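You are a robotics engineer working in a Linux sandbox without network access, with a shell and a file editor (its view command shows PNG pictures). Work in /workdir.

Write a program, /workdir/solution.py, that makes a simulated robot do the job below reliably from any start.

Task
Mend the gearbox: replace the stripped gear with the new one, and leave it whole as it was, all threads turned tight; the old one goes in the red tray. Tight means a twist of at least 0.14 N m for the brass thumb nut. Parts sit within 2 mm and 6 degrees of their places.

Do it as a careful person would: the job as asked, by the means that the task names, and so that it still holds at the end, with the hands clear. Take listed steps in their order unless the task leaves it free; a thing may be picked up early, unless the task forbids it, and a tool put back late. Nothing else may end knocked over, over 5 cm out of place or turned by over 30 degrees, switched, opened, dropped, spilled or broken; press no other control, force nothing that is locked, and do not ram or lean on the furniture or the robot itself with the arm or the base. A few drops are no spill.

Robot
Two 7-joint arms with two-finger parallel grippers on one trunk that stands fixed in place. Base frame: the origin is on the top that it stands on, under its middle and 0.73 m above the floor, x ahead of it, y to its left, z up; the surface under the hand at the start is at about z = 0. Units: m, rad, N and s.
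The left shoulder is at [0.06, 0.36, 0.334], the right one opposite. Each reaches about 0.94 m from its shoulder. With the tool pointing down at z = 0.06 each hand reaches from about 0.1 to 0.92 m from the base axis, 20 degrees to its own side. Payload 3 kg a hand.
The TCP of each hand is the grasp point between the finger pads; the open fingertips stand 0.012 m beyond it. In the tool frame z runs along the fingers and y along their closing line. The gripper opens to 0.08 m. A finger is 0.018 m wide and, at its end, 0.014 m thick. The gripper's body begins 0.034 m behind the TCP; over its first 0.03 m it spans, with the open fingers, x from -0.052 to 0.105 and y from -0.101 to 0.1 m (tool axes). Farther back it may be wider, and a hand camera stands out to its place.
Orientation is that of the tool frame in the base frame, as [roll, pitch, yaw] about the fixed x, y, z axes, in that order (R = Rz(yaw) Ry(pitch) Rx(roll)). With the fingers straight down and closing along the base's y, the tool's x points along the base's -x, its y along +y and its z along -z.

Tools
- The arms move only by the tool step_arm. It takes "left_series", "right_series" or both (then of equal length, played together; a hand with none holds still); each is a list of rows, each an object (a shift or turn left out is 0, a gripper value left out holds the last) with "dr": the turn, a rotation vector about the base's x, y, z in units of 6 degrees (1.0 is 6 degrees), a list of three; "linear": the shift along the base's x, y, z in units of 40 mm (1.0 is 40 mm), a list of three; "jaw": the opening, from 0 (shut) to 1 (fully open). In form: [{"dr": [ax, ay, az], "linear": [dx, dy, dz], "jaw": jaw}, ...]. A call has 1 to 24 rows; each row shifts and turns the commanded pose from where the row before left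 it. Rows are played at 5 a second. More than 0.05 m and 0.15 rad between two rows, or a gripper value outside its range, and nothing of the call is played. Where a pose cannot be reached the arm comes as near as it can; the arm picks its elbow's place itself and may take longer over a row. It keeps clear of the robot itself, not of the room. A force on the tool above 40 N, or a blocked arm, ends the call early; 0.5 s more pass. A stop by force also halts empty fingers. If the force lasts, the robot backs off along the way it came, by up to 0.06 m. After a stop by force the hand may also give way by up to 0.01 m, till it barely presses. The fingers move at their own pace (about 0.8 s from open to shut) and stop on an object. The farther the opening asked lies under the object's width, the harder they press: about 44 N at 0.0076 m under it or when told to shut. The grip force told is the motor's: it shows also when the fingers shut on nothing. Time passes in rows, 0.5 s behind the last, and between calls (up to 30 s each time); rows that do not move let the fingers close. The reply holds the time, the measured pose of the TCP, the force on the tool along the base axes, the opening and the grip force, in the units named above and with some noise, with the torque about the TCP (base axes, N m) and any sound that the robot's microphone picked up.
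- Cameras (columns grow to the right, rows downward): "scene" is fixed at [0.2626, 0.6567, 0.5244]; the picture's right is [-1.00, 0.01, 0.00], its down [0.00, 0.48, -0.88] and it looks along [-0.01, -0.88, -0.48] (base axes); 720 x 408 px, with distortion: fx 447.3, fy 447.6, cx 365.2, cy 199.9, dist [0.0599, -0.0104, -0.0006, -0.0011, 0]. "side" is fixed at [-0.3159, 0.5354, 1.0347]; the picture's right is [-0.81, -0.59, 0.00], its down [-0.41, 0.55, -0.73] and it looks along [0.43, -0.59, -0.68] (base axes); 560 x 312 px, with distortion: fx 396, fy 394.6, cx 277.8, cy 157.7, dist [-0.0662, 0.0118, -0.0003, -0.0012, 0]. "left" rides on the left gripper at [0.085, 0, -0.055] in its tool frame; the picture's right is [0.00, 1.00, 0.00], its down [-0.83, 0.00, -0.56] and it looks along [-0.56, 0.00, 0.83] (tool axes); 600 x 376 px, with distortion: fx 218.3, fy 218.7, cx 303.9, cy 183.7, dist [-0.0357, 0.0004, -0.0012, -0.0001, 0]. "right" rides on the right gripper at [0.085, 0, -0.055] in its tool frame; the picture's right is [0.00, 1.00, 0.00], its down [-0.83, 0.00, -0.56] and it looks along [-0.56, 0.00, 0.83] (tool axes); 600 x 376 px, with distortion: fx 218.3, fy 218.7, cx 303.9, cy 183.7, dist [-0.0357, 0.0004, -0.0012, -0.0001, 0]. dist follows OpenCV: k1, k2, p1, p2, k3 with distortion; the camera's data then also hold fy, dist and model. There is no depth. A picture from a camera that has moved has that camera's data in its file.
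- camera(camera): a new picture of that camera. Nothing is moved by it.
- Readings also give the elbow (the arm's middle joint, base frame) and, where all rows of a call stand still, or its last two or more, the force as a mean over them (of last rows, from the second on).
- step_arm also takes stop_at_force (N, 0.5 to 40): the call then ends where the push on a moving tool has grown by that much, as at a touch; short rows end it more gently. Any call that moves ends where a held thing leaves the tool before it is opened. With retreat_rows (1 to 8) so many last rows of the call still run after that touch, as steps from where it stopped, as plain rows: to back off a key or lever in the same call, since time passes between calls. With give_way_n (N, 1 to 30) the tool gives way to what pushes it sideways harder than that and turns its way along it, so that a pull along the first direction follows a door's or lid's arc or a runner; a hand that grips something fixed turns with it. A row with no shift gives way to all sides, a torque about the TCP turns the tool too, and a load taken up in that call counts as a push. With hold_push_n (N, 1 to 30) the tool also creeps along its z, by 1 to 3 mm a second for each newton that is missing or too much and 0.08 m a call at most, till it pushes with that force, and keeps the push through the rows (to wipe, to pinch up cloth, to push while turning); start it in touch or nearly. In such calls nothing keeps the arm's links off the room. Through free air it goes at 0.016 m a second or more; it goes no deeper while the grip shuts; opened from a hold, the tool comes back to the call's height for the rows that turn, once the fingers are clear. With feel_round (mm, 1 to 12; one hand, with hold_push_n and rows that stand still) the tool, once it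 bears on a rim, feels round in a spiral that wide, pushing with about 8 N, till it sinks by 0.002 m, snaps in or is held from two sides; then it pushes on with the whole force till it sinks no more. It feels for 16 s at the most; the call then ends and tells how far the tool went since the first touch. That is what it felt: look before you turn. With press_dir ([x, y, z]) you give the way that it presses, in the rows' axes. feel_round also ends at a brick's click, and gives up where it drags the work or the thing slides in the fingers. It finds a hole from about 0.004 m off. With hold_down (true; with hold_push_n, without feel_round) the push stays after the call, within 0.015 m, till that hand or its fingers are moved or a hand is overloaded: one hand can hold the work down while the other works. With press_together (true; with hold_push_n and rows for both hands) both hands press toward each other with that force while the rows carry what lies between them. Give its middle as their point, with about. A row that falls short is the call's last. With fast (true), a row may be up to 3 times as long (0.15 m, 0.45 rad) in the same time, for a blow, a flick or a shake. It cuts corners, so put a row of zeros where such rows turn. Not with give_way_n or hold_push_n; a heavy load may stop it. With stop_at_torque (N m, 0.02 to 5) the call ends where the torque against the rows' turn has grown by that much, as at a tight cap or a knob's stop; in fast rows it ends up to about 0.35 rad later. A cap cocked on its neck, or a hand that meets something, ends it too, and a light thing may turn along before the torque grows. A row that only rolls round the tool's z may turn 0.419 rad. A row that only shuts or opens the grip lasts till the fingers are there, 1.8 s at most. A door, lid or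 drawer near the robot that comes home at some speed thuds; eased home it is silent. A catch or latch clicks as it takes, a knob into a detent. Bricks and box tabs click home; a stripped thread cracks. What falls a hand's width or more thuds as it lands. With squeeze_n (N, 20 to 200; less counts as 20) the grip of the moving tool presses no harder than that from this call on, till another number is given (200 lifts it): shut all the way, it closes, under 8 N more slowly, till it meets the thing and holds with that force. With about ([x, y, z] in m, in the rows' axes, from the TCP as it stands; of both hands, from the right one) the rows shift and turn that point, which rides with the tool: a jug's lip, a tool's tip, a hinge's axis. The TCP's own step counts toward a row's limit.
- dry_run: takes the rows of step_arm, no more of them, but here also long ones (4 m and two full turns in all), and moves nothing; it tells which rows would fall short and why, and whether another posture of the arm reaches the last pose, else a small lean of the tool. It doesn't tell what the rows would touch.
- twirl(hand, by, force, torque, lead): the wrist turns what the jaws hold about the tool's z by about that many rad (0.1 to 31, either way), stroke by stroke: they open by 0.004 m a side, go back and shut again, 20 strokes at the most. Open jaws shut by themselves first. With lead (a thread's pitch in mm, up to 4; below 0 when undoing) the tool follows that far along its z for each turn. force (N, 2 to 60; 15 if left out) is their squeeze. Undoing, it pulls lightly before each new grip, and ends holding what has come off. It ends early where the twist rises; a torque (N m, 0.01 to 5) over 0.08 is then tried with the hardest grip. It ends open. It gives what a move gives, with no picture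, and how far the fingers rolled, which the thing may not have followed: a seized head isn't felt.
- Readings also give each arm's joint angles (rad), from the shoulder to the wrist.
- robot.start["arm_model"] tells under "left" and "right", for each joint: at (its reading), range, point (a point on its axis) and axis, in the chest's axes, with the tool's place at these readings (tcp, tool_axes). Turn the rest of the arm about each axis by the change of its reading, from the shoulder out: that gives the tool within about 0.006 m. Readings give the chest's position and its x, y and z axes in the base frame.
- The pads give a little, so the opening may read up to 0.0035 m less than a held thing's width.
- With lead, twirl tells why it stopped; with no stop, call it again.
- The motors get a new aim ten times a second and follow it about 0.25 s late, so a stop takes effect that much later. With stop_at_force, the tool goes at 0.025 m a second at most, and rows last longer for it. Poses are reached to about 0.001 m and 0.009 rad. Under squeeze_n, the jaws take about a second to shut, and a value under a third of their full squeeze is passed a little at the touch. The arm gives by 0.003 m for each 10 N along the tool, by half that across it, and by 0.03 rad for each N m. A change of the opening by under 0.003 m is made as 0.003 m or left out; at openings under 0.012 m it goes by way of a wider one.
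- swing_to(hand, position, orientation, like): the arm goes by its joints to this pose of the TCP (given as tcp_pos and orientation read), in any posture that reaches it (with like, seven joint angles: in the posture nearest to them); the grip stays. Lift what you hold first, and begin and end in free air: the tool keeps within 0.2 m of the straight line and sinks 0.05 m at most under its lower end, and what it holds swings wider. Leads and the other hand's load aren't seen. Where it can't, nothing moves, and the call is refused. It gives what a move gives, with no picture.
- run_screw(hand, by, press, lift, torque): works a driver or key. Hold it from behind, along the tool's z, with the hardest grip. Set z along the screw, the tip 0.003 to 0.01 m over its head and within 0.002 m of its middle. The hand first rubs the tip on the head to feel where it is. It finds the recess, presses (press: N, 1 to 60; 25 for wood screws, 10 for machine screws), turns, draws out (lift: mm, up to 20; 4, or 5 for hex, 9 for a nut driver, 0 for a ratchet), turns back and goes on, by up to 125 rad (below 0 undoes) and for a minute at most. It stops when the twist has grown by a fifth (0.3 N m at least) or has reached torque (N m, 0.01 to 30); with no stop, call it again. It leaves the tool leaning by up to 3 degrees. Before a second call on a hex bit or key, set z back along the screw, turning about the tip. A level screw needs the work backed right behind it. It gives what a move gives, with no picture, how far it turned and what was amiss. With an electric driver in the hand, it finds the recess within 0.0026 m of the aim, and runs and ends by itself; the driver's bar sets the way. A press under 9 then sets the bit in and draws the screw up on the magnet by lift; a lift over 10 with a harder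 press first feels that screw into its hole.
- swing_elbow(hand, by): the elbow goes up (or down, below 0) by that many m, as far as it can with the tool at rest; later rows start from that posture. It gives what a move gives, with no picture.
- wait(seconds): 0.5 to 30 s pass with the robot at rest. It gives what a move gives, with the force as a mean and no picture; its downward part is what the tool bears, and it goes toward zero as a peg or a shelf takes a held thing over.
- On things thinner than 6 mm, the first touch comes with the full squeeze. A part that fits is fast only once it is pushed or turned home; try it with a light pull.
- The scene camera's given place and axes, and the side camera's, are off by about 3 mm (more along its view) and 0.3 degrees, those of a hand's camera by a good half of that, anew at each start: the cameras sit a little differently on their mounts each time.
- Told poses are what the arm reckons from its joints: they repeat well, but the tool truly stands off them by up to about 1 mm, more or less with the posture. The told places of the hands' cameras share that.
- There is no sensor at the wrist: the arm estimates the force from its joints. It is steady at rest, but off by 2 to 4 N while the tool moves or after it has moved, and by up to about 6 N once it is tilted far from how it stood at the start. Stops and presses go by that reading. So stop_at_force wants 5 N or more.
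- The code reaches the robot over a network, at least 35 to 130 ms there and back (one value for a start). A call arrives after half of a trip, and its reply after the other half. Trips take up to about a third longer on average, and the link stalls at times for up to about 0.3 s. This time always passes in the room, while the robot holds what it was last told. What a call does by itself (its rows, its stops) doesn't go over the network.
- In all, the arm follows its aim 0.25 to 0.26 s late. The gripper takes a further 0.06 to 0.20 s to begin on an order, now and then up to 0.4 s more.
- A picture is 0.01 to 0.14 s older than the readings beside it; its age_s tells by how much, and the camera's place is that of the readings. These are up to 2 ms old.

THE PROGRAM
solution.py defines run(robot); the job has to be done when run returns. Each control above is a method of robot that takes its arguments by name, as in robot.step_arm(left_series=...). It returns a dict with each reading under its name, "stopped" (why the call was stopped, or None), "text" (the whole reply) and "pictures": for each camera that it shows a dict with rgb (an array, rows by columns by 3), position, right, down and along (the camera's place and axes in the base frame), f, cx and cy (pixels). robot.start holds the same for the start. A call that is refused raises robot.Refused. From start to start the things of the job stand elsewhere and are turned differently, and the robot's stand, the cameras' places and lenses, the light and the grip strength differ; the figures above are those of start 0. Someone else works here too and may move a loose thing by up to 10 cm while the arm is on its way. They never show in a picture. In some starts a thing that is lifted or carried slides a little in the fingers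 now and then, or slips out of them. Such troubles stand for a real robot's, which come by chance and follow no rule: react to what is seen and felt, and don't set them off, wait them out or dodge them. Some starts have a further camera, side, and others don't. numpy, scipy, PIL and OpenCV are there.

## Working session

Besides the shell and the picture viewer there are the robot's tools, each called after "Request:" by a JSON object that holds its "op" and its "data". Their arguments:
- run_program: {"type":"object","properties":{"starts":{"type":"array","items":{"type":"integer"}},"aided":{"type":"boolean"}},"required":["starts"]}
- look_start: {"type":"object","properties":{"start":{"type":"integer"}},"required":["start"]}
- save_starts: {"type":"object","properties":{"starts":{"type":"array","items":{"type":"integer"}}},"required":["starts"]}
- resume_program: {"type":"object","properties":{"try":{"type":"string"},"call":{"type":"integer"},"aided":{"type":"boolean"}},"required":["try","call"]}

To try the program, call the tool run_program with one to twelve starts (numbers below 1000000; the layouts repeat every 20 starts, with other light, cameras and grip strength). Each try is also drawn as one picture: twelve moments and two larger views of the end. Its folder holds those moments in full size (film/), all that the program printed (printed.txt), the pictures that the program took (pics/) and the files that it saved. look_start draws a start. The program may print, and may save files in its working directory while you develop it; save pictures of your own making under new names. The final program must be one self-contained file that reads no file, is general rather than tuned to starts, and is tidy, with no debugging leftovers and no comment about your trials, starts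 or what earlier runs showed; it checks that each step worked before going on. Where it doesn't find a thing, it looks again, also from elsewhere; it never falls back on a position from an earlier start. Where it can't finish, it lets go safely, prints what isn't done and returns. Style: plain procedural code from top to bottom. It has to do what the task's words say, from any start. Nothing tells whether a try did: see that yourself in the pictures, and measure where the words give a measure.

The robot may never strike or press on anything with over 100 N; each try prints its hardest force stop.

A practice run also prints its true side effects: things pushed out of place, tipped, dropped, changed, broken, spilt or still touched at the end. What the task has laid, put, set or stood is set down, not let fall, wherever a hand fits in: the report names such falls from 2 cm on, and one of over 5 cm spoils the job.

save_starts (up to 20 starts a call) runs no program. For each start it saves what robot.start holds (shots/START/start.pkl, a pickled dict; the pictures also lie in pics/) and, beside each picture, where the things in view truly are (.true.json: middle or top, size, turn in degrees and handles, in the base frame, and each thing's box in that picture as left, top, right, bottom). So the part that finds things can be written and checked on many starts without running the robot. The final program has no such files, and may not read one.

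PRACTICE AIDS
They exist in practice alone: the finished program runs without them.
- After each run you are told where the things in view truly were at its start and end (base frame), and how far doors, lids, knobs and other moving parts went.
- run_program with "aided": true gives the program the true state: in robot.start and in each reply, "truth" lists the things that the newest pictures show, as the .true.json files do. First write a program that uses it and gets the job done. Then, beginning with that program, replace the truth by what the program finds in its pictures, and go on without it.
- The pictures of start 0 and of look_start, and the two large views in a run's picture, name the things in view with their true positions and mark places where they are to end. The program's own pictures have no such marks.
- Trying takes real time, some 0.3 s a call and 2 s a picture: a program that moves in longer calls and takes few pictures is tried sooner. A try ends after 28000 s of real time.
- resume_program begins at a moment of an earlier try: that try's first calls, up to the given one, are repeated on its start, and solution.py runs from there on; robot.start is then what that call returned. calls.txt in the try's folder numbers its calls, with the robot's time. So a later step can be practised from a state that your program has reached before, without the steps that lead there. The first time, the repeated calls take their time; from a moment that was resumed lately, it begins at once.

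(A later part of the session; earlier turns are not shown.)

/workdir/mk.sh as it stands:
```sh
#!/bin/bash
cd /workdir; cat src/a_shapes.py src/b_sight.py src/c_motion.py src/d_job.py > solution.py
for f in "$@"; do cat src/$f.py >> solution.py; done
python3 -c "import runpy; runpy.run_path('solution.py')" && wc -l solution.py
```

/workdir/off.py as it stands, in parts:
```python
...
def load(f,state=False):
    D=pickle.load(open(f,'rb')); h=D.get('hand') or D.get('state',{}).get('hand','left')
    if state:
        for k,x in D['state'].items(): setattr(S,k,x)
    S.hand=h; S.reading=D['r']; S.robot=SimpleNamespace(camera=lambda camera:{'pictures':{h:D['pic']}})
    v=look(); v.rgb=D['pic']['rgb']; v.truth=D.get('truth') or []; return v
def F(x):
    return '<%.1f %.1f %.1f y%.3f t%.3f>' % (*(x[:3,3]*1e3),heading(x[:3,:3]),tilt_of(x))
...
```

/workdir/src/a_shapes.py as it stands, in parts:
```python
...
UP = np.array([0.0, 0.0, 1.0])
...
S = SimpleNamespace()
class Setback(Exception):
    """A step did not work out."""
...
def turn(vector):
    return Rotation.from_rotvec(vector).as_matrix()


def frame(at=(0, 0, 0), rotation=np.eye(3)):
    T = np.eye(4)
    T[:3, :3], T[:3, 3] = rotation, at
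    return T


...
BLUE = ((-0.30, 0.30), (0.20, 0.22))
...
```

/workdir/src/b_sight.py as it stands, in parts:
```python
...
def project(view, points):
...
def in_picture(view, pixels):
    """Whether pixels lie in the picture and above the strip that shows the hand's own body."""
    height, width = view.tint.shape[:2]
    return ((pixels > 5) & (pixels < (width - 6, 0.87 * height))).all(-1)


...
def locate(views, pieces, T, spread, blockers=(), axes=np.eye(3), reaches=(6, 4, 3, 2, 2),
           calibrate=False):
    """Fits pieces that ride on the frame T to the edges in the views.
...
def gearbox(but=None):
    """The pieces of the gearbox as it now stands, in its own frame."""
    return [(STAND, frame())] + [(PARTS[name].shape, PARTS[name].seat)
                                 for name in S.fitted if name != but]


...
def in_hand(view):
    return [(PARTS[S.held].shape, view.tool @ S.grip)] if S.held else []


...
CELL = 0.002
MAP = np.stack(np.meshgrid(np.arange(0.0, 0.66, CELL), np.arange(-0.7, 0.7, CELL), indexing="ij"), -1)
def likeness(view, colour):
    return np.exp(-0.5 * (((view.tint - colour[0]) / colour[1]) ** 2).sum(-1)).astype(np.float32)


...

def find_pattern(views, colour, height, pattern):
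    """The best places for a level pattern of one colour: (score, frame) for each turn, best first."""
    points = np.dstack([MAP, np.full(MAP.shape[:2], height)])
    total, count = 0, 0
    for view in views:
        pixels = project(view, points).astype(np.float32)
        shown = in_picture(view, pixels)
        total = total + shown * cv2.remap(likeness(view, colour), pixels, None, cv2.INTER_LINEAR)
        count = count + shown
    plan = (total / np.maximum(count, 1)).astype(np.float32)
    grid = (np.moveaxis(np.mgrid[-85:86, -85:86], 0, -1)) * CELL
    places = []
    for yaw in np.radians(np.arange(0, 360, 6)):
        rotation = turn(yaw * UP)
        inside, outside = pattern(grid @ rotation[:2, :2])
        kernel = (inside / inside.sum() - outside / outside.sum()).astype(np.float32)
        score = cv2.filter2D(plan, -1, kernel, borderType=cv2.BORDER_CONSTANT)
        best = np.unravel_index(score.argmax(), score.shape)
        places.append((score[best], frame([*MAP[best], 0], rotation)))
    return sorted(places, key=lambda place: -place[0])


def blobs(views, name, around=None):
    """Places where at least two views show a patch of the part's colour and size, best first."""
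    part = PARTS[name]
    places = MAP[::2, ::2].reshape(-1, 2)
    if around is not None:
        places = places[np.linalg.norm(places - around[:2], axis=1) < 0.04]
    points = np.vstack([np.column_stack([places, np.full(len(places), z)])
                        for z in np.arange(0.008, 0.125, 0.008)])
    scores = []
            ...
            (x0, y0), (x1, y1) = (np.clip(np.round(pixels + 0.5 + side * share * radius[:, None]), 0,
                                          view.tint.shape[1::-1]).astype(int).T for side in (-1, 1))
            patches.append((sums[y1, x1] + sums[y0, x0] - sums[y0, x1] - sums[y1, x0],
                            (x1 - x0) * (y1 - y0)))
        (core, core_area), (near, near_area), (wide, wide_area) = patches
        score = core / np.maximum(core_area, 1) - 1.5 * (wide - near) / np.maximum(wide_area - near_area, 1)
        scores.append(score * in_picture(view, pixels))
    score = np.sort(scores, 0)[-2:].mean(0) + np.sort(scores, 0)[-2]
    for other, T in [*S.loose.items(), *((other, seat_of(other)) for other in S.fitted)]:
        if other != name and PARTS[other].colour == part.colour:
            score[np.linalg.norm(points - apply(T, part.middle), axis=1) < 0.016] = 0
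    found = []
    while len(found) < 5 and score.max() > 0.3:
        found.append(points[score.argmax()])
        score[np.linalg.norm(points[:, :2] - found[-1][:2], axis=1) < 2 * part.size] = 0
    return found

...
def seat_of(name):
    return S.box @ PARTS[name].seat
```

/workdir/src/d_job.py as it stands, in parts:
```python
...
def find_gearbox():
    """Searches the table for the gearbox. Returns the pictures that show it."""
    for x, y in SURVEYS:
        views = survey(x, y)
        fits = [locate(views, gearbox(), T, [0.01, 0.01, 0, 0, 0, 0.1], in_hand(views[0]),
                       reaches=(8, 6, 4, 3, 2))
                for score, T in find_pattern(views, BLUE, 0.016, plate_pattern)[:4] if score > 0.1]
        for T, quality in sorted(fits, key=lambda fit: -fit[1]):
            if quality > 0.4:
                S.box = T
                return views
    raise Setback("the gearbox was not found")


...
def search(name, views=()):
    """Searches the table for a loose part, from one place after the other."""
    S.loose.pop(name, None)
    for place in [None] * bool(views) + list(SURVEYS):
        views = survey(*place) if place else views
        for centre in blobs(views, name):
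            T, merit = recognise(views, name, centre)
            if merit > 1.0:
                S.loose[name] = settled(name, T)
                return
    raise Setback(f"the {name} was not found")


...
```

```bash
cd /workdir && python3 - <<'E'
import re
p='src/b_sight.py'; s=open(p).read()
old=s[s.index('def find_pattern'):s.index('def blobs')]
new='''def find_pattern(views, colour, height, pattern):
    """The likeliest places of a level pattern of one colour: (score, frame), best first."""
    points = np.dstack([MAP, np.full(MAP.shape[:2], height)])
    total, count = 0, 0
    for view in views:
        pixels = project(view, points).astype(np.float32)
        shown = in_picture(view, pixels)
        total = total + shown * cv2.remap(likeness(view, colour), pixels, None, cv2.INTER_LINEAR)
        count = count + shown
    plan = (total / np.maximum(count, 1)).astype(np.float32)
    grid = (np.moveaxis(np.mgrid[-85:86, -85:86], 0, -1)) * CELL
    rotations = [turn(yaw * UP) for yaw in np.radians(np.arange(0, 360, 6))]
    scores = []
    for rotation in rotations:
        inside, outside = pattern(grid @ rotation[:2, :2])
        kernel = (inside / inside.sum() - outside / outside.sum()).astype(np.float32)
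        scores.append(cv2.filter2D(plan, -1, kernel, borderType=cv2.BORDER_CONSTANT))
    score, which, places = np.max(scores, 0), np.argmax(scores, 0), []
    for _ in range(12):
        best = np.unravel_index(score.argmax(), score.shape)
        places.append((score[best], frame([*MAP[best], 0], rotations[which[best]])))
        score[np.linalg.norm(MAP - MAP[best], axis=-1) < 0.035] = 0
    return places


'''
open(p,'w').write(s.replace(old,new))
p='src/d_job.py'; s=open(p).read()
old=s[s.index('        fits = [locate(views, gearbox()'):s.index('    raise Setback("the gearbox was not found")')]
new='''        for _, T in find_pattern(views, BLUE, 0.016, plate_pattern):
            T, quality = locate(views, gearbox(), T, [0.01, 0.01, 0, 0, 0, 0.1], in_hand(views[0]),
                                reaches=(8, 6, 4, 3, 2))
            if quality > 0.5:
                S.box = T
                return views
'''
open(p,'w').write(s.replace(old,new))
E
cat > /tmp/t.py <<'E'
exec(open('/workdir/off.py').read())
for d in sorted(glob.glob('runs/0*/over.pkl')):
    S.mount['left']=np.zeros(6); S.loose={}
    v=load(d); t=time.time(); P=find_pattern([v],BLUE,0.016,plate_pattern); print(d,'%.1f'%(time.time()-t))
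    for s,T in P:
        T2,q=locate([v],gearbox(),T,[0.01,0.01,0,0,0,0.1],reaches=(8,6,4,3,2))
        print('   ',round(s,2),F(T),round(q,2))
        if q>0.5: break
E
python3 /tmp/t.py
```

```text
runs/008_start0/over.pkl 0.8
    0.34 <252.0 -102.0 0.0 y0.000 t0.000> 0.84
runs/008_start6/over.pkl 0.7
    0.26 <534.0 500.0 0.0 y1.780 t0.000> 0.26
    0.23 <248.0 48.0 0.0 y0.000 t0.000> 0.81
runs/008_start9/over.pkl 0.7
    0.32 <256.0 -54.0 0.0 y0.000 t0.000> 0.88
runs/015_start0/over.pkl 0.8
    0.35 <252.0 -104.0 0.0 y0.000 t0.000> 0.84
runs/015_start13/over.pkl 0.7
    0.26 <570.0 372.0 0.0 y-1.466 t0.000> 0.24
    0.25 <534.0 410.0 0.0 y0.314 t0.000> 0.2
    0.24 <518.0 280.0 0.0 y-1.571 t0.000> 0.31
    0.23 <468.0 348.0 0.0 y2.827 t0.000> 0.25
    0.23 <252.0 -52.0 0.0 y0.000 t0.000> 0.84
runs/015_start7/over.pkl 0.7
    0.37 <250.0 -54.0 0.0 y0.000 t0.000> 0.82
```

```bash
cd /workdir && python3 - <<'E'
p='src/b_sight.py'; s=open(p).read()
old='''    for other, T in [*S.loose.items(), *((other, seat_of(other)) for other in S.fitted)]:'''
new='''    score *= np.where(points[:, 0] < S.back, 1, 0.5) * np.where(points[:, 2] < 0.036, 1, 0.7)
'''+old
s=s.replace(old,new); open(p,'w').write(s)
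p='src/d_job.py'; s=open(p).read()
s=s.replace("if merit > 1.0:","if merit > 1.1:"); open(p,'w').write(s)
E
./mk.sh z_debug
```

```text
1350 solution.py
```

Request:
{"op": "run_program", "data": {"starts": [0,6,13], "aided": true}}

```text
start 0: the program ran to its end; ended at 305 s after 196 calls; force stops 0; side effects: none; picture: runs/016_start0/film.png
truly, at the start (base frame, m): gear middle [0.239, -0.315, 0.025], turned 171.0 degrees; gearbox lid middle [0.263, -0.114, 0.076], turned -90.0 degrees; brass thumb nut middle [0.309, -0.091, 0.076], turned -90.0 degrees; brass thumb nut middle [0.217, -0.143, 0.076], turned -90.0 degrees; swing knob middle [0.253, -0.103, 0.104], turned -90.0 degrees; scrap top [0.263, 0.152, 0.013], turned -90.0 degrees; gearbox leaflet middle [0.476, -0.083, 0.133], turned -90.0 degrees; yellow t-shirt middle [0.479, -0.503, 0.035], its own corners (two of the hem, then the upper outer ends) [[0.56, -0.507, 0.002], [0.484, -0.526, 0.001], [0.463, -0.405, 0.001], [0.54, -0.576, 0.003]], the middle of its top edge [0.388, -0.45, 0.002], 17% lying open; motor on its stand middle [0.26, -0.049, 0.061], turned -90.0 degrees
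truly, at the end (base frame, m): gear middle [0.239, -0.315, 0.025], turned 171.0 degrees; gearbox lid middle [0.32, -0.378, 0.02], turned -64.0 degrees; brass thumb nut middle [0.352, -0.337, 0.019], turned 172.0 degrees; brass thumb nut middle [0.247, -0.222, 0.016], turned -138.0 degrees; swing knob middle [0.293, -0.269, 0.022], turned -161.0 degrees; stripped gear middle [0.253, -0.102, 0.067], turned -90.0 degrees; scrap top [0.263, 0.152, 0.013], turned -90.0 degrees; yellow t-shirt middle [0.479, -0.503, 0.035], its own corners (two of the hem, then the upper outer ends) [[0.56, -0.507, 0.002], [0.484, -0.526, 0.001], [0.463, -0.405, 0.001], [0.54, -0.576, 0.003]], the middle of its top edge [0.388, -0.45, 0.002], 17% lying open; gearbox leaflet middle [0.476, -0.083, 0.133], turned -90.0 degrees; repair board middle [0.263, -0.108, 0.005], turned -90.0 degrees; motor on its stand middle [0.26, -0.049, 0.061], turned -90.0 degrees
 lag -69.7 F [0.0, 0.0, 0.9] M -0.07 w 38.9 0.1
 293.4 ..     play 2 <306.2 -371.8 330.3 y-0.599 t0.002v> lag -69.7 F [0.0, -0.1, 0.9] M -0.07 w 38.9 0.0
Setback: the hand did not get where it was sent.
Not done: put the old gear in the red tray; put the new gear in; put the lid on; tighten the first nut; tighten the second nut; press the knob on.
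 293.4  ===== withdraw None
 293.4  rest
Setback: the hand did not get where it was sent.
 295.8  rest
Setback: the hand did not get where it was sent.
 298.3  rest
Setback: the hand did not get where it was sent.
 300.7  rest
Setback: the hand did not get where it was sent.
 303.1  rest
Setback: the hand did not get where it was sent.

start 6: the program ran to its end; ended at 402 s after 301 calls; force stops 0; side effects: none; picture: runs/016_start6/film.png
truly, at the start (base frame, m): gear middle [0.298, -0.208, 0.025], turned -139.0 degrees; gearbox lid middle [0.263, 0.036, 0.076], turned -90.0 degrees; brass thumb nut middle [0.309, 0.059, 0.076], turned -90.0 degrees; brass thumb nut middle [0.217, 0.007, 0.076], turned -90.0 degrees; swing knob middle [0.253, 0.047, 0.104], turned -90.0 degrees; scrap top [0.263, 0.302, 0.013], turned -90.0 degrees; blue shorts middle [0.502, 0.433, 0.033], its own corners (two of the hem, then the upper outer ends) [[0.554, 0.424, 0.001], [0.549, 0.541, 0.001], [0.441, 0.555, 0.003], [0.414, 0.406, 0.003]], the middle of its top edge [0.486, 0.511, 0.001], 18% lying open; gearbox leaflet middle [0.517, 0.083, 0.133], turned -93.0 degrees; red tray middle [0.263, 0.302, 0.02], turned -90.0 degrees; motor on its stand middle [0.26, 0.101, 0.061], turned -90.0 degrees; yellow t-shirt middle [0.479, -0.353, 0.035], its own corners (two of the hem, then the upper outer ends) [[0.56, -0.358, 0.002], [0.484, -0.376, 0.001], [0.463, -0.255, 0.001], [0.54, -0.426, 0.003]], the middle of its top edge [0.387, -0.3, 0.002], 17% lying open; repair board middle [0.263, 0.042, 0.005], turned -90.0 degrees
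truly, at the end (base frame, m): gear middle [0.298, -0.208, 0.025], turned -139.0 degrees; gearbox lid middle [0.196, -0.147, 0.02], turned -149.0 degrees; brass thumb nut middle [0.29, -0.133, 0.016], turned 55.0 degrees; brass thumb nut middle [0.335, -0.105, 0.016], turned 110.0 degrees; swing knob middle [0.292, -0.071, 0.022], turned 107.0 degrees; stripped gear middle [0.252, 0.047, 0.067], turned -90.0 degrees; scrap top [0.263, 0.302, 0.013], turned -90.0 degrees; motor on its stand middle [0.26, 0.101, 0.061], turned -90.0 degrees; repair board middle [0.263, 0.042, 0.005], turned -90.0 degrees; gearbox leaflet middle [0.517, 0.083, 0.133], turned -93.0 degrees; red tray middle [0.263, 0.302, 0.02], turned -90.0 degrees
y-1.718 t0.005v> lag -252.1 F [1.1, -0.3, -0.1] M -0.24 w 79.9 0.0 hardest press of base, trunk or arm so far: 35 N
Setback: the hand did not get where it was sent.
 399.0  rest
 399.8 .     play 6 <252.4 47.9 147.9 y-1.718 t0.005v> lag -252.1 F [1.2, -0.4, 0.0] M -0.23 w 79.9 0.1 hardest press of base, trunk or arm so far: 35 N
 400.6 .     play 6 <252.4 47.9 147.9 y-1.718 t0.005v> lag -252.1 F [1.3, -0.3, -0.1] M -0.23 w 79.9 0.0 hardest press of base, trunk or arm so far: 35 N
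 401.4 .     play 6 <252.4 47.9 147.9 y-1.718 t0.005v> lag -252.1 F [1.1, -0.3, -0.1] M -0.23 w 79.9 0.0 hardest press of base, trunk or arm so far: 35 N
Setback: the hand did not get where it was sent.

start 13: the program ran to its end; ended at 347 s after 199 calls; force stops 0; side effects: none; picture: runs/016_start13/film.png
truly, at the start (base frame, m): gear middle [0.233, -0.178, 0.025], turned -141.0 degrees; gearbox lid middle [0.263, -0.064, 0.076], turned -90.0 degrees; brass thumb nut middle [0.309, -0.041, 0.076], turned -90.0 degrees; brass thumb nut middle [0.217, -0.093, 0.076], turned -90.0 degrees; swing knob middle [0.253, -0.053, 0.104], turned -90.0 degrees; scrap top [0.263, 0.202, 0.013], turned -90.0 degrees; gearbox leaflet middle [0.483, -0.122, 0.133], turned -92.0 degrees; yellow t-shirt middle [0.479, -0.453, 0.035], its own corners (two of the hem, then the upper outer ends) [[0.56, -0.458, 0.002], [0.484, -0.476, 0.001], [0.463, -0.355, 0.001], [0.54, -0.526, 0.003]], the middle of its top edge [0.387, -0.4, 0.002], 17% lying open; blue shorts middle [0.502, 0.333, 0.033], its own corners (two of the hem, then the upper outer ends) [[0.554, 0.324, 0.001], [0.549, 0.441, 0.001], [0.441, 0.455, 0.003], [0.414, 0.306, 0.003]], the middle of its top edge [0.486, 0.411, 0.001], 18% lying open; motor on its stand middle [0.26, 0.001, 0.061], turned -90.0 degrees; red tray middle [0.263, 0.202, 0.02], turned -90.0 degrees
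truly, at the end (base frame, m): gear middle [0.233, -0.178, 0.025], turned -141.0 degrees; gearbox lid middle [0.269, -0.277, 0.02], turned -146.0 degrees; brass thumb nut middle [0.29, -0.367, 0.016], turned -36.0 degrees; brass thumb nut middle [0.29, -0.158, 0.016], turned -145.0 degrees; swing knob middle [0.336, -0.189, 0.022], turned -39.0 degrees; stripped gear middle [0.251, -0.053, 0.067], turned -91.0 degrees; scrap top [0.263, 0.202, 0.013], turned -90.0 degrees
68.0, -264.0, 32.0] -> (<270.8 -262.6 8.7 y-0.986 t0.017> 1.773)
 333.0 .. in_reach <270.8 -262.6 28.4 y-2.030 t0.000v> left -> True 
 333.0 . choose_grasp lid left -> (left <270.8 -262.6 28.4 y-2.030 t0.000v>) 
 340.8 . look 30 <269.0 -262.4 88.2 y-2.029 t0.002v> w 39.2  lid[269, -277, 20] y-146.0 t0
 340.8 ..   fit <270.8 -262.6 8.4 y-0.986 t0.000> -> (<272.2 -262.2 8.4 y-0.987 t0.000> 0.8207) 
 340.8 . still_there lid #30 -> False 
Setback: the lid is not where it was seen.
Not done: lift the lid off; put the old gear in the red tray; put the new gear in; put the lid on; tighten the first nut; tighten the second nut; press the knob on.
 340.8  ===== withdraw None
 340.8  rest
```

```bash
cd /workdir && grep -v '^ *$' runs/016_start0/printed.txt | cut -c1-230 | head -150
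```

```text
   0.0  rest
   2.8  ===== get_bearings None
   2.8  find_gearbox
   4.2 . look 1 <360.0 -40.8 300.1 y0.002 t0.448v> w 79.9 
   5.4 . look 2 <359.8 -140.8 300.5 y0.001 t0.450v> w 79.9 
   5.4 .   fit <252.0 -104.0 0.0 y0.000 t0.000> -> (<251.9 -103.5 -0.0 y0.001 t0.000> 0.8094) 
   5.4  find_gearbox -> (#1 #2) cpu 1.1
   5.4  calibrate (#1 #2)
   8.6 . look 3 <252.1 -103.7 147.1 y0.240 t0.006v> w 79.9  lid[263, -114, 76] y-90.0 t0 knob[253, -103, 104] y-90.0 t0
  10.2 . look 4 <252.3 -103.8 148.3 y-1.264 t0.002v> w 79.9  lid[263, -114, 76] y-90.0 t0 knob[253, -103, 104] y-90.0 t0
  11.7 . look 5 <252.2 -104.1 147.7 y-2.772 t0.003v> w 79.9  lid[263, -114, 76] y-90.0 t0 knob[253, -103, 104] y-90.0 t0
  13.2 . look 6 <252.3 -104.1 147.6 y2.018 t0.006v> w 79.9  lid[263, -114, 76] y-90.0 t0 knob[253, -103, 104] y-90.0 t0
  13.2 .   fit <251.9 -103.5 -0.0 y0.001 t0.000> -> (<252.9 -102.4 0.2 y0.003 t0.000> 0.7762) [-0.8, 1.8, -3.8, -0.2, 5.4, 2.5]
  13.2  search new gear (#1 #2)
  13.2 . blobs (#1 #2) new gear -> ([240.0, -312.0, 24.0] [248.0, -284.0, 72.0] [368.0, -48.0, 104.0] [236.0, -8.0, 32.0] [128.0, -312.0, 24.0]) 
  13.2 .   recognise new gear [240.0, -312.0, 24.0] -> (<239.2 -315.1 6.6 y-0.039 t0.016> 1.732)
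  13.2  ===== lay_aside knob
  13.2  take_off knob left
  20.2 .     play 23 <252.0 -103.4 159.5 y-1.044 t0.005v> lag 0.3 F [0.1, -1.0, -0.1] M -0.06 w 79.9 0.1
  20.2 . look 7 <252.0 -103.4 159.5 y-1.044 t0.005v> w 79.9  knob[253, -103, 104] y-90.0 t0
  20.2 .   fit <252.9 -102.4 0.2 y0.003 t0.000> -> (<252.7 -102.7 0.2 y0.003 t0.000> 0.7093) 
  21.6 .     play 1 <251.7 -103.5 159.5 y-1.044 t0.005v> lag 0.3 F [0.1, -0.9, -0.1] M -0.06 w 35.5 0.0
  22.8 .     play 3 <251.9 -103.8 144.4 y-1.044 t0.003v> lag 0.2 F [1.3, -0.8, -0.2] M 0.08 w 35.5 0.1
  25.0 .     play 8 <252.0 -103.9 108.8 y-1.044 t0.005v> lag -0.4 F [0.7, 0.6, 0.5] M 0.17 w 35.5 0.1
  25.8 .     play 1 <252.0 -103.8 109.1 y-1.044 t0.005v> lag -0.3 F [0.8, 0.5, 0.4] M 0.17 w 35.5 0.1
  26.5 .     play 1 <253.2 -102.9 108.9 y-1.044 t0.005v> lag -0.6 F [-0.3, 0.0, 0.9] M 0.12 w 35.5 0.1
  27.3 .     play 1 <252.5 -102.9 109.6 y-1.044 t0.003v> lag -0.1 F [-0.1, -0.3, 0.3] M 0.02 w 35.5 0.1
  28.5 .     play 1 <252.9 -102.7 109.4 y-1.044 t0.005v> lag -0.3 F [1.0, 0.6, 0.3] M 0.04 w 19.0 43.7
  29.3 .     play 1 <252.9 -102.7 109.4 y-1.044 t0.005v> lag -1.8 F [1.1, -1.8, -5.5] M 0.05 w 19.0 44.2
  30.1 .     play 1 <252.9 -102.7 109.4 y-1.044 t0.005v> lag -3.3 F [0.8, -2.1, -9.0] M 0.05 w 19.0 44.0
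  30.9 .     play 1 <252.9 -102.4 109.9 y-1.046 t0.005v> lag -4.3 F [1.3, -2.2, -13.3] M 0.01 w 19.0 44.0
  31.6 .     play 1 <253.2 -102.5 116.0 y-1.044 t0.005v> lag 0.3 F [0.1, -0.6, 1.0] M -0.15 w 18.7 44.1 heard: pop
  33.2 .     play 5 <252.1 -102.3 132.5 y-1.044 t0.005v> lag 0.3 F [0.8, -0.3, -0.1] M -0.18 w 18.7 44.5
  33.2  set_down
  33.2 .. in_reach <293.1 -267.7 27.4 y-2.289 t0.003v> left -> True 
  33.2 . choose_spot -> <293.1 -267.7 27.4 y-2.289 t0.003v> 
  37.3 . look 8 <292.4 -269.5 97.1 y-2.289 t0.000v> w 18.7 held knob <292.4 -269.5 78.9 y-1.242 t0.005> knob[292, -270, 91] y-161.0 t1
  39.2 . touch_down <293.1 -267.7 27.4 y-2.289 t0.003v>
  41.7 ..     play 12 <292.4 -268.8 27.4 y-2.289 t0.002v> lag 0.0 F [0.2, 0.2, 0.5] M 0.05 w 18.7 43.9 stopped in row 10 (left hand): the force on the tool changed by as much as was asked; the 
  41.7 . touch_down -> -5.854e-07 
  44.5 . look 9 <292.1 -269.2 63.0 y-2.289 t0.000v> w 34.8  knob[293, -269, 22] y-161.0 t0
  44.5 ..   fit <292.4 -268.8 9.2 y-1.242 t0.000> -> (<292.5 -267.9 9.2 y-1.242 t0.000> 0.7619) 
  44.5 . still_there knob #9 -> True 
  44.5  ===== lay_aside first nut
  44.5  take_off first nut left
  49.6 .     play 22 <309.0 -90.5 135.3 y1.714 t0.005v> lag -0.4 F [1.5, -0.8, 0.2] M 0.07 w 34.8 0.1
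  49.6 . look 10 <309.0 -90.5 135.3 y1.714 t0.005v> w 34.8  nut[309, -91, 76] y-90.0 t0
  49.6 .   fit <252.7 -102.7 0.2 y0.003 t0.000> -> (<252.9 -102.5 0.2 y-0.000 t0.000> 0.7212) 
  49.6 . unscrew first nut
  50.6 ..     play 1 <309.0 -90.5 135.5 y1.714 t0.005v> lag -0.2 F [1.7, -0.7, 0.1] M 0.07 w 34.8 0.1
  52.2 ..     play 5 <309.7 -90.7 120.8 y1.714 t0.005v> lag 0.1 F [0.3, -0.7, 0.7] M -0.05 w 34.8 0.1
  54.5 ..     play 8 <309.1 -90.5 85.3 y1.714 t0.005v> lag -0.4 F [0.5, -1.8, 0.4] M 0.23 w 34.8 0.1
  55.5 ..     play 1 <308.9 -90.4 85.2 y1.714 t0.005v> lag -0.5 F [-1.1, -0.4, 3.4] M 0.16 w 20.6 44.0
  59.4 ..     play 13 <308.9 -90.6 85.7 y0.667 t0.001v> lag -0.8 F [1.7, -1.6, -3.0] M 0.09 w 19.7 43.7
  63.0 ..     play 14 <309.5 -90.1 88.1 y1.704 t0.003v> lag 1.6 F [0.4, -0.1, 1.1] M -0.08 w 30.7 0.0
  63.8 ..     play 1 <308.9 -91.2 86.6 y1.711 t0.005v> lag 1.0 F [0.4, 0.9, 1.4] M -0.04 w 30.7 0.0
  65.3 ..     play 1 <308.8 -91.1 85.8 y1.711 t0.005v> lag 0.3 F [0.2, 0.4, 1.5] M -0.02 w 30.7 0.1
  66.1 ..     play 1 <309.0 -89.8 85.9 y1.711 t0.006v> lag -0.1 F [0.5, 0.3, 1.2] M -0.04 w 30.7 0.1
  66.9 ..     play 1 <309.0 -91.0 86.8 y1.711 t0.005v> lag 0.4 F [0.1, 0.3, 0.8] M -0.09 w 30.7 0.1
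  67.9 ..     play 1 <308.8 -91.1 86.8 y1.711 t0.005v> lag 0.4 F [-0.7, 0.2, 1.2] M -0.1 w 20.6 43.8
  71.1 ..     play 13 <308.7 -90.8 87.5 y0.667 t0.005v> lag 0.3 F [1.0, -2.4, -3.0] M 0.05 w 20.6 44.4
  74.9 ..     play 14 <308.9 -90.4 88.0 y1.706 t0.008v> lag 0.8 F [0.3, -0.7, -0.2] M -0.03 w 30.7 0.1
  76.0 ..     play 1 <308.9 -90.7 88.3 y1.709 t0.008v> lag 1.1 F [0.6, -0.9, 0.5] M 0.0 w 20.9 44.7
  80.0 ..     play 13 <309.2 -90.6 88.7 y0.667 t0.006v> lag 0.7 F [0.9, -0.9, 0.2] M -0.05 w 20.9 44.0
  84.3 ..     play 14 <308.6 -90.7 89.4 y1.714 t0.007v> lag 1.4 F [0.2, -0.8, 0.2] M 0.09 w 30.7 0.0
  85.1 ..     play 1 <308.8 -90.5 88.4 y1.714 t0.007v> lag 1.1 F [0.5, -1.2, -0.2] M 0.14 w 30.7 0.0
  86.1 ..     play 1 <308.9 -90.5 88.4 y1.716 t0.007v> lag 1.1 F [0.7, -0.9, 0.0] M 0.14 w 19.7 43.9
  89.4 ..     play 13 <309.3 -90.7 89.3 y0.665 t0.005v> lag 1.2 F [0.2, -1.4, 0.1] M 0.05 w 19.7 44.1
  93.0 ..     play 14 <308.6 -90.2 90.1 y1.706 t0.010v> lag 2.0 F [0.1, -0.4, 0.4] M 0.05 w 30.7 0.0
  93.7 ..     play 1 <309.4 -90.7 89.0 y1.714 t0.008v> lag 1.5 F [1.0, -0.2, 0.4] M 0.08 w 30.7 0.0
  94.5 ..     play 1 <308.2 -90.5 88.9 y1.714 t0.008v> lag 1.4 F [0.4, -0.3, 0.3] M 0.04 w 30.7 0.0
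  95.3 ..     play 1 <309.4 -90.5 89.1 y1.714 t0.008v> lag 1.5 F [0.7, -0.4, 0.0] M 0.03 w 30.7 0.0
  96.1 ..     play 1 <309.3 -90.5 89.1 y1.714 t0.008v> lag 1.6 F [0.6, -0.5, 0.0] M 0.03 w 30.7 0.1
  97.1 ..     play 1 <308.9 -90.4 89.1 y1.714 t0.008v> lag 1.6 F [2.6, 0.2, 0.0] M 0.0 w 20.6 43.7
 100.2 ..     play 13 <309.3 -90.5 89.8 y0.678 t0.002v> lag 1.4 F [2.4, -1.9, 0.0] M -0.03 w 20.6 44.3
 103.8 ..     play 14 <308.5 -91.4 90.6 y1.704 t0.007v> lag 2.2 F [0.5, -0.7, 0.2] M -0.13 w 30.7 0.0
 104.6 ..     play 1 <308.8 -91.0 90.8 y1.712 t0.007v> lag 2.9 F [0.1, -1.0, 0.5] M -0.14 w 30.7 0.1
 105.4 ..     play 1 <308.7 -89.7 89.5 y1.712 t0.007v> lag 2.1 F [0.7, -1.1, 0.5] M -0.08 w 30.7 0.0
 106.2 ..     play 1 <308.4 -90.8 89.6 y1.712 t0.007v> lag 2.0 F [1.0, -0.8, 1.2] M -0.06 w 30.7 0.0
 107.0 ..     play 1 <309.9 -90.6 89.6 y1.712 t0.007v> lag 1.9 F [1.2, -1.2, 0.6] M -0.08 w 30.7 0.0
 108.0 ..     play 1 <308.8 -90.6 89.5 y1.712 t0.007v> lag 1.8 F [-1.5, -1.1, 0.6] M -0.08 w 20.9 44.3
 111.9 ..     play 13 <309.3 -90.6 90.4 y0.665 t0.005v> lag 1.8 F [2.5, -2.0, -3.0] M -0.07 w 20.9 44.0
 112.7 ..     play 1 <309.4 -90.4 90.5 y0.665 t0.005v> lag -1.1 F [4.1, -4.3, -10.2] M -0.07 w 20.9 44.1
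 113.5 ..     play 1 <309.4 -90.4 90.4 y0.665 t0.005v> lag 1.8 F [2.5, -2.1, -3.8] M -0.07 w 20.9 44.1
 117.8 ..     play 14 <309.2 -90.2 91.6 y1.716 t0.008v> lag 3.0 F [0.6, -0.6, 1.1] M 0.1 w 31.0 0.2
 118.5 ..     play 1 <309.4 -89.9 90.3 y1.716 t0.008v> lag 2.3 F [0.5, 0.2, 1.1] M 0.14 w 31.0 0.1
 119.3 ..     play 1 <309.4 -91.0 90.3 y1.716 t0.008v> lag 2.0 F [1.0, 0.3, 0.7] M 0.11 w 31.0 0.1
 120.1 ..     play 1 <309.3 -91.1 91.5 y1.716 t0.008v> lag 3.0 F [0.7, 0.1, 0.8] M 0.0 w 31.0 0.0
 120.9 ..     play 1 <308.5 -90.3 90.4 y1.716 t0.008v> lag 2.4 F [0.8, -1.1, 1.2] M 0.06 w 31.0 0.0
 121.9 ..     play 1 <308.8 -90.3 91.0 y1.716 t0.008v> lag 3.0 F [3.4, -1.5, 1.1] M 0.03 w 19.7 44.0
 125.1 ..     play 13 <309.2 -90.5 91.6 y0.671 t0.003v> lag 2.7 F [2.7, -2.5, -1.9] M 0.0 w 19.7 44.0
 125.8 ..     play 1 <309.2 -90.5 91.6 y0.671 t0.003v> lag -0.3 F [3.8, -4.6, -6.6] M 0.01 w 19.7 43.5
 126.6 ..     play 1 <309.1 -90.5 91.6 y0.672 t0.003v> lag 2.7 F [2.8, -2.8, -1.9] M 0.01 w 19.7 43.9
 130.9 ..     play 14 <308.9 -90.8 92.3 y1.704 t0.004v> lag 3.4 F [0.2, -0.5, -0.1] M -0.16 w 30.7 0.1
 132.1 ..     play 1 <309.0 -90.5 92.3 y1.709 t0.003v> lag 3.4 F [2.9, 0.4, 0.6] M -0.15 w 20.6 44.8
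 135.3 ..     play 13 <308.9 -90.3 93.3 y0.671 t0.008v> lag 3.6 F [1.6, 0.1, 0.1] M 0.07 w 20.6 44.5
 136.1 ..     play 1 <308.8 -90.0 96.2 y0.667 t0.008v> lag 3.5 F [0.6, 0.6, -0.2] M -0.04 w 20.6 44.6
 137.5 .     play 4 <308.7 -90.1 112.2 y0.667 t0.008v> lag 4.0 F [1.3, -0.3, -0.2] M -0.12 w 21.6 0.1
 137.5  set_down
 137.5 .. in_reach <247.8 -222.4 27.3 y1.928 t0.007v> left -> True 
 137.5 . choose_spot -> <247.8 -222.4 27.3 y1.928 t0.007v> 
 138.7 .     play 41 <308.7 -90.1 123.2 y0.667 t0.008v> lag 0.0 F [0.2, -0.2, 0.4] M 0.02 w 0.0 33.9 stopped in row 1 (left hand): the held thing left the tool; the commanded pose is now the 
Setback: the first nut slipped out of the fingers.
 138.7  pick first nut left
 138.7 . search first nut
 141.2 .. look 11 <360.0 -39.6 300.6 y-0.003 t0.445v> w 0.0 
 142.5 .. look 12 <359.3 -139.5 299.6 y-0.004 t0.447v> w 0.0 
 142.5 .. blobs (#11 #12) first nut -> ([308.0, -92.0, 88.0] [204.0, -152.0, 32.0] [224.0, -140.0, 96.0]) 
 142.5 ..   recognise first nut [308.0, -92.0, 88.0] -> (<308.8 -90.3 89.0 y3.063 t0.063v> 1.661)
Setback: there is no way to reach the place.
 142.5  ===== lay_aside second nut
 142.5  take_off second nut left
 153.0 .     play 40 <215.7 -143.9 137.3 y1.516 t0.003v> lag 1.6 F [1.4, -0.2, -1.1] M 0.11 w 0.0 33.7
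 153.0 . look 13 <215.7 -143.9 137.3 y1.516 t0.003v> w 0.0  nut[217, -143, 76] y-90.0 t0
 153.0 .   fit <252.9 -102.5 0.2 y-0.000 t0.000> -> (<252.7 -102.9 0.2 y-0.002 t0.000> 0.5684) 
 153.0 . unscrew second nut
 154.4 ..     play 1 <215.7 -143.8 137.3 y1.516 t0.002v> lag 1.6 F [1.6, -0.2, -1.2] M 0.11 w 36.0 0.0
 156.0 ..     play 5 <215.0 -143.2 122.2 y1.514 t0.003v> lag 1.5 F [-0.1, -0.8, 1.2] M 0.16 w 36.0 0.1
 158.1 ..     play 8 <215.2 -143.4 86.6 y1.514 t0.002v> lag 0.9 F [0.3, -0.6, 0.3] M 0.19 w 36.0 0.1
 158.9 ..     play 1 <216.3 -143.1 86.9 y1.516 t0.002v> lag 1.7 F [0.1, -0.8, 0.8] M 0.14 w 36.0 0.0
 159.7 ..     play 1 <216.2 -143.2 85.8 y1.514 t0.002v> lag 1.4 F [0.1, -0.9, 0.7] M 0.13 w 36.0 0.0
 160.5 ..     play 1 <216.2 -143.2 85.9 y1.516 t0.002v> lag 1.5 F [0.1, -0.9, 0.6] M 0.13 w 36.0 0.1
 161.3 ..     play 1 <217.2 -142.2 85.6 y1.516 t0.002v> lag 1.4 F [0.5, -1.3, -0.1] M 0.06 w 36.0 0.0
 162.3 ..     play 1 <216.9 -142.5 85.6 y1.516 t0.002v> lag 1.4 F [1.8, -1.6, 0.4] M 0.15 w 20.9 43.9
 165.4 ..     play 13 <217.3 -142.7 86.5 y0.470 t0.003v> lag 1.4 F [-0.4, -0.7, -0.4] M -0.18 w 20.9 43.9
 169.0 ..     play 14 <216.9 -142.6 86.6 y1.508 t0.003v> lag 1.5 F [1.2, -0.8, 0.1] M 0.09 w 31.0 0.0
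 170.2 ..     play 1 <216.9 -142.7 86.5 y1.514 t0.003v> lag 1.4 F [2.1, -1.4, 0.4] M 0.05 w 20.4 43.8
 174.2 ..     play 13 <217.3 -142.6 87.2 y0.465 t0.000v> lag 1.3 F [0.7, -3.0, -2.1] M -0.04 w 19.7 43.9
 178.5 ..     play 14 <217.3 -142.6 87.8 y1.513 t0.004v> lag 1.9 F [0.4, -0.7, -0.2] M 0.14 w 30.7 0.1
 179.7 ..     play 1 <217.1 -142.6 87.8 y1.513 t0.004v> lag 1.9 F [-0.3, -0.7, 0.0] M 0.11 w 20.9 44.4
 182.9 ..     play 13 <217.1 -142.7 88.6 y0.466 t0.002v> lag 1.9 F [0.6, -0.3, 1.0] M -0.06 w 20.9 44.0
 186.5 ..     play 14 <217.0 -142.8 89.7 y1.507 t0.003v> lag 3.0 F [-0.1, 0.5, 0.4] M -0.03 w 30.7 0.2
 187.3 ..     play 1 <217.1 -142.9 88.7 y1.517 t0.003v> lag 2.9 F [-0.3, 0.3, 0.4] M 0.02 w 30.7 0.0
 188.3 ..     play 1 <217.0 -142.9 88.7 y1.517 t0.003v> lag 2.9 F [-0.9, 0.3, 0.7] M 0.03 w 20.6 43.6
 191.5 ..     play 13 <217.0 -142.6 89.4 y0.470 t0.004v> lag 2.7 F [-1.0, -0.6, 1.6] M -0.08 w 20.6 43.9
 195.1 ..     play 14 <216.7 -142.2 89.8 y1.507 t0.002v> lag 3.1 F [0.3, -1.0, 0.2] M 0.01 w 30.7 0.0
 196.1 ..     play 1 <217.1 -143.0 89.6 y1.510 t0.002v> lag 2.9 F [2.0, -2.0, 0.4] M -0.01 w 19.7 44.3
 199.3 ..     play 13 <216.7 -142.9 90.5 y0.469 t0.002v> lag 3.0 F [-0.4, -1.0, -0.4] M -0.03 w 19.7 43.3
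 202.8 ..     play 14 <216.6 -142.6 91.2 y1.505 t0.002v> lag 3.7 F [1.0, 0.1, 0.7] M 0.08 w 30.7 0.2
 203.6 ..     play 1 <216.6 -142.6 90.1 y1.515 t0.003v> lag 3.4 F [0.2, -0.4, 0.9] M 0.14 w 30.7 0.1
 204.8 ..     play 1 <217.0 -142.6 90.2 y1.515 t0.003v> lag 3.5 F [2.0, -0.3, 1.2] M 0.12 w 20.9 43.9
 208.2 ..     play 13 <217.4 -142.6 91.1 y0.467 t0.000v> lag 3.6 F [0.5, -2.1, 0.8] M 0.06 w 20.9 43.8
 208.9 ..     play 1 <217.4 -142.5 91.1 y0.469 t0.000v> lag 0.6 F [1.3, -3.3, -4.6] M 0.03 w 20.9 44.2
 210.5 ..     play 1 <217.4 -142.5 91.1 y0.469 t0.000v> lag 3.6 F [1.0, -1.2, 0.4] M 0.02 w 20.9 44.2
 214.8 ..     play 14 <216.5 -142.6 91.7 y1.514 t0.002v> lag 4.2 F [0.1, -0.9, 0.3] M 0.02 w 30.7 0.2
 215.6 ..     play 1 <216.5 -142.6 90.6 y1.514 t0.002v> lag 3.7 F [0.0, -0.7, 0.2] M 0.07 w 30.7 0.0
 216.8 ..     play 1 <216.9 -142.6 90.7 y1.514 t0.002v> lag 3.8 F [1.6, -1.0, 0.0] M 0.06 w 20.6 44.0
 220.7 ..     play 13 <216.8 -142.8 91.6 y0.464 t0.004v> lag 3.8 F [1.4, -1.7, -3.7] M -0.02 w 20.6 44.2
 221.5 ..     play 1 <216.5 -142.5 92.0 y0.464 t0.003v> lag 1.2 F [0.8, -0.9, -8.6] M -0.03 w 20.6 43.9
 222.3 ..     play 1 <216.6 -142.6 91.7 y0.464 t0.003v> lag 3.9 F [0.6, 0.0, -3.1] M 0.0 w 20.6 44.2
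```

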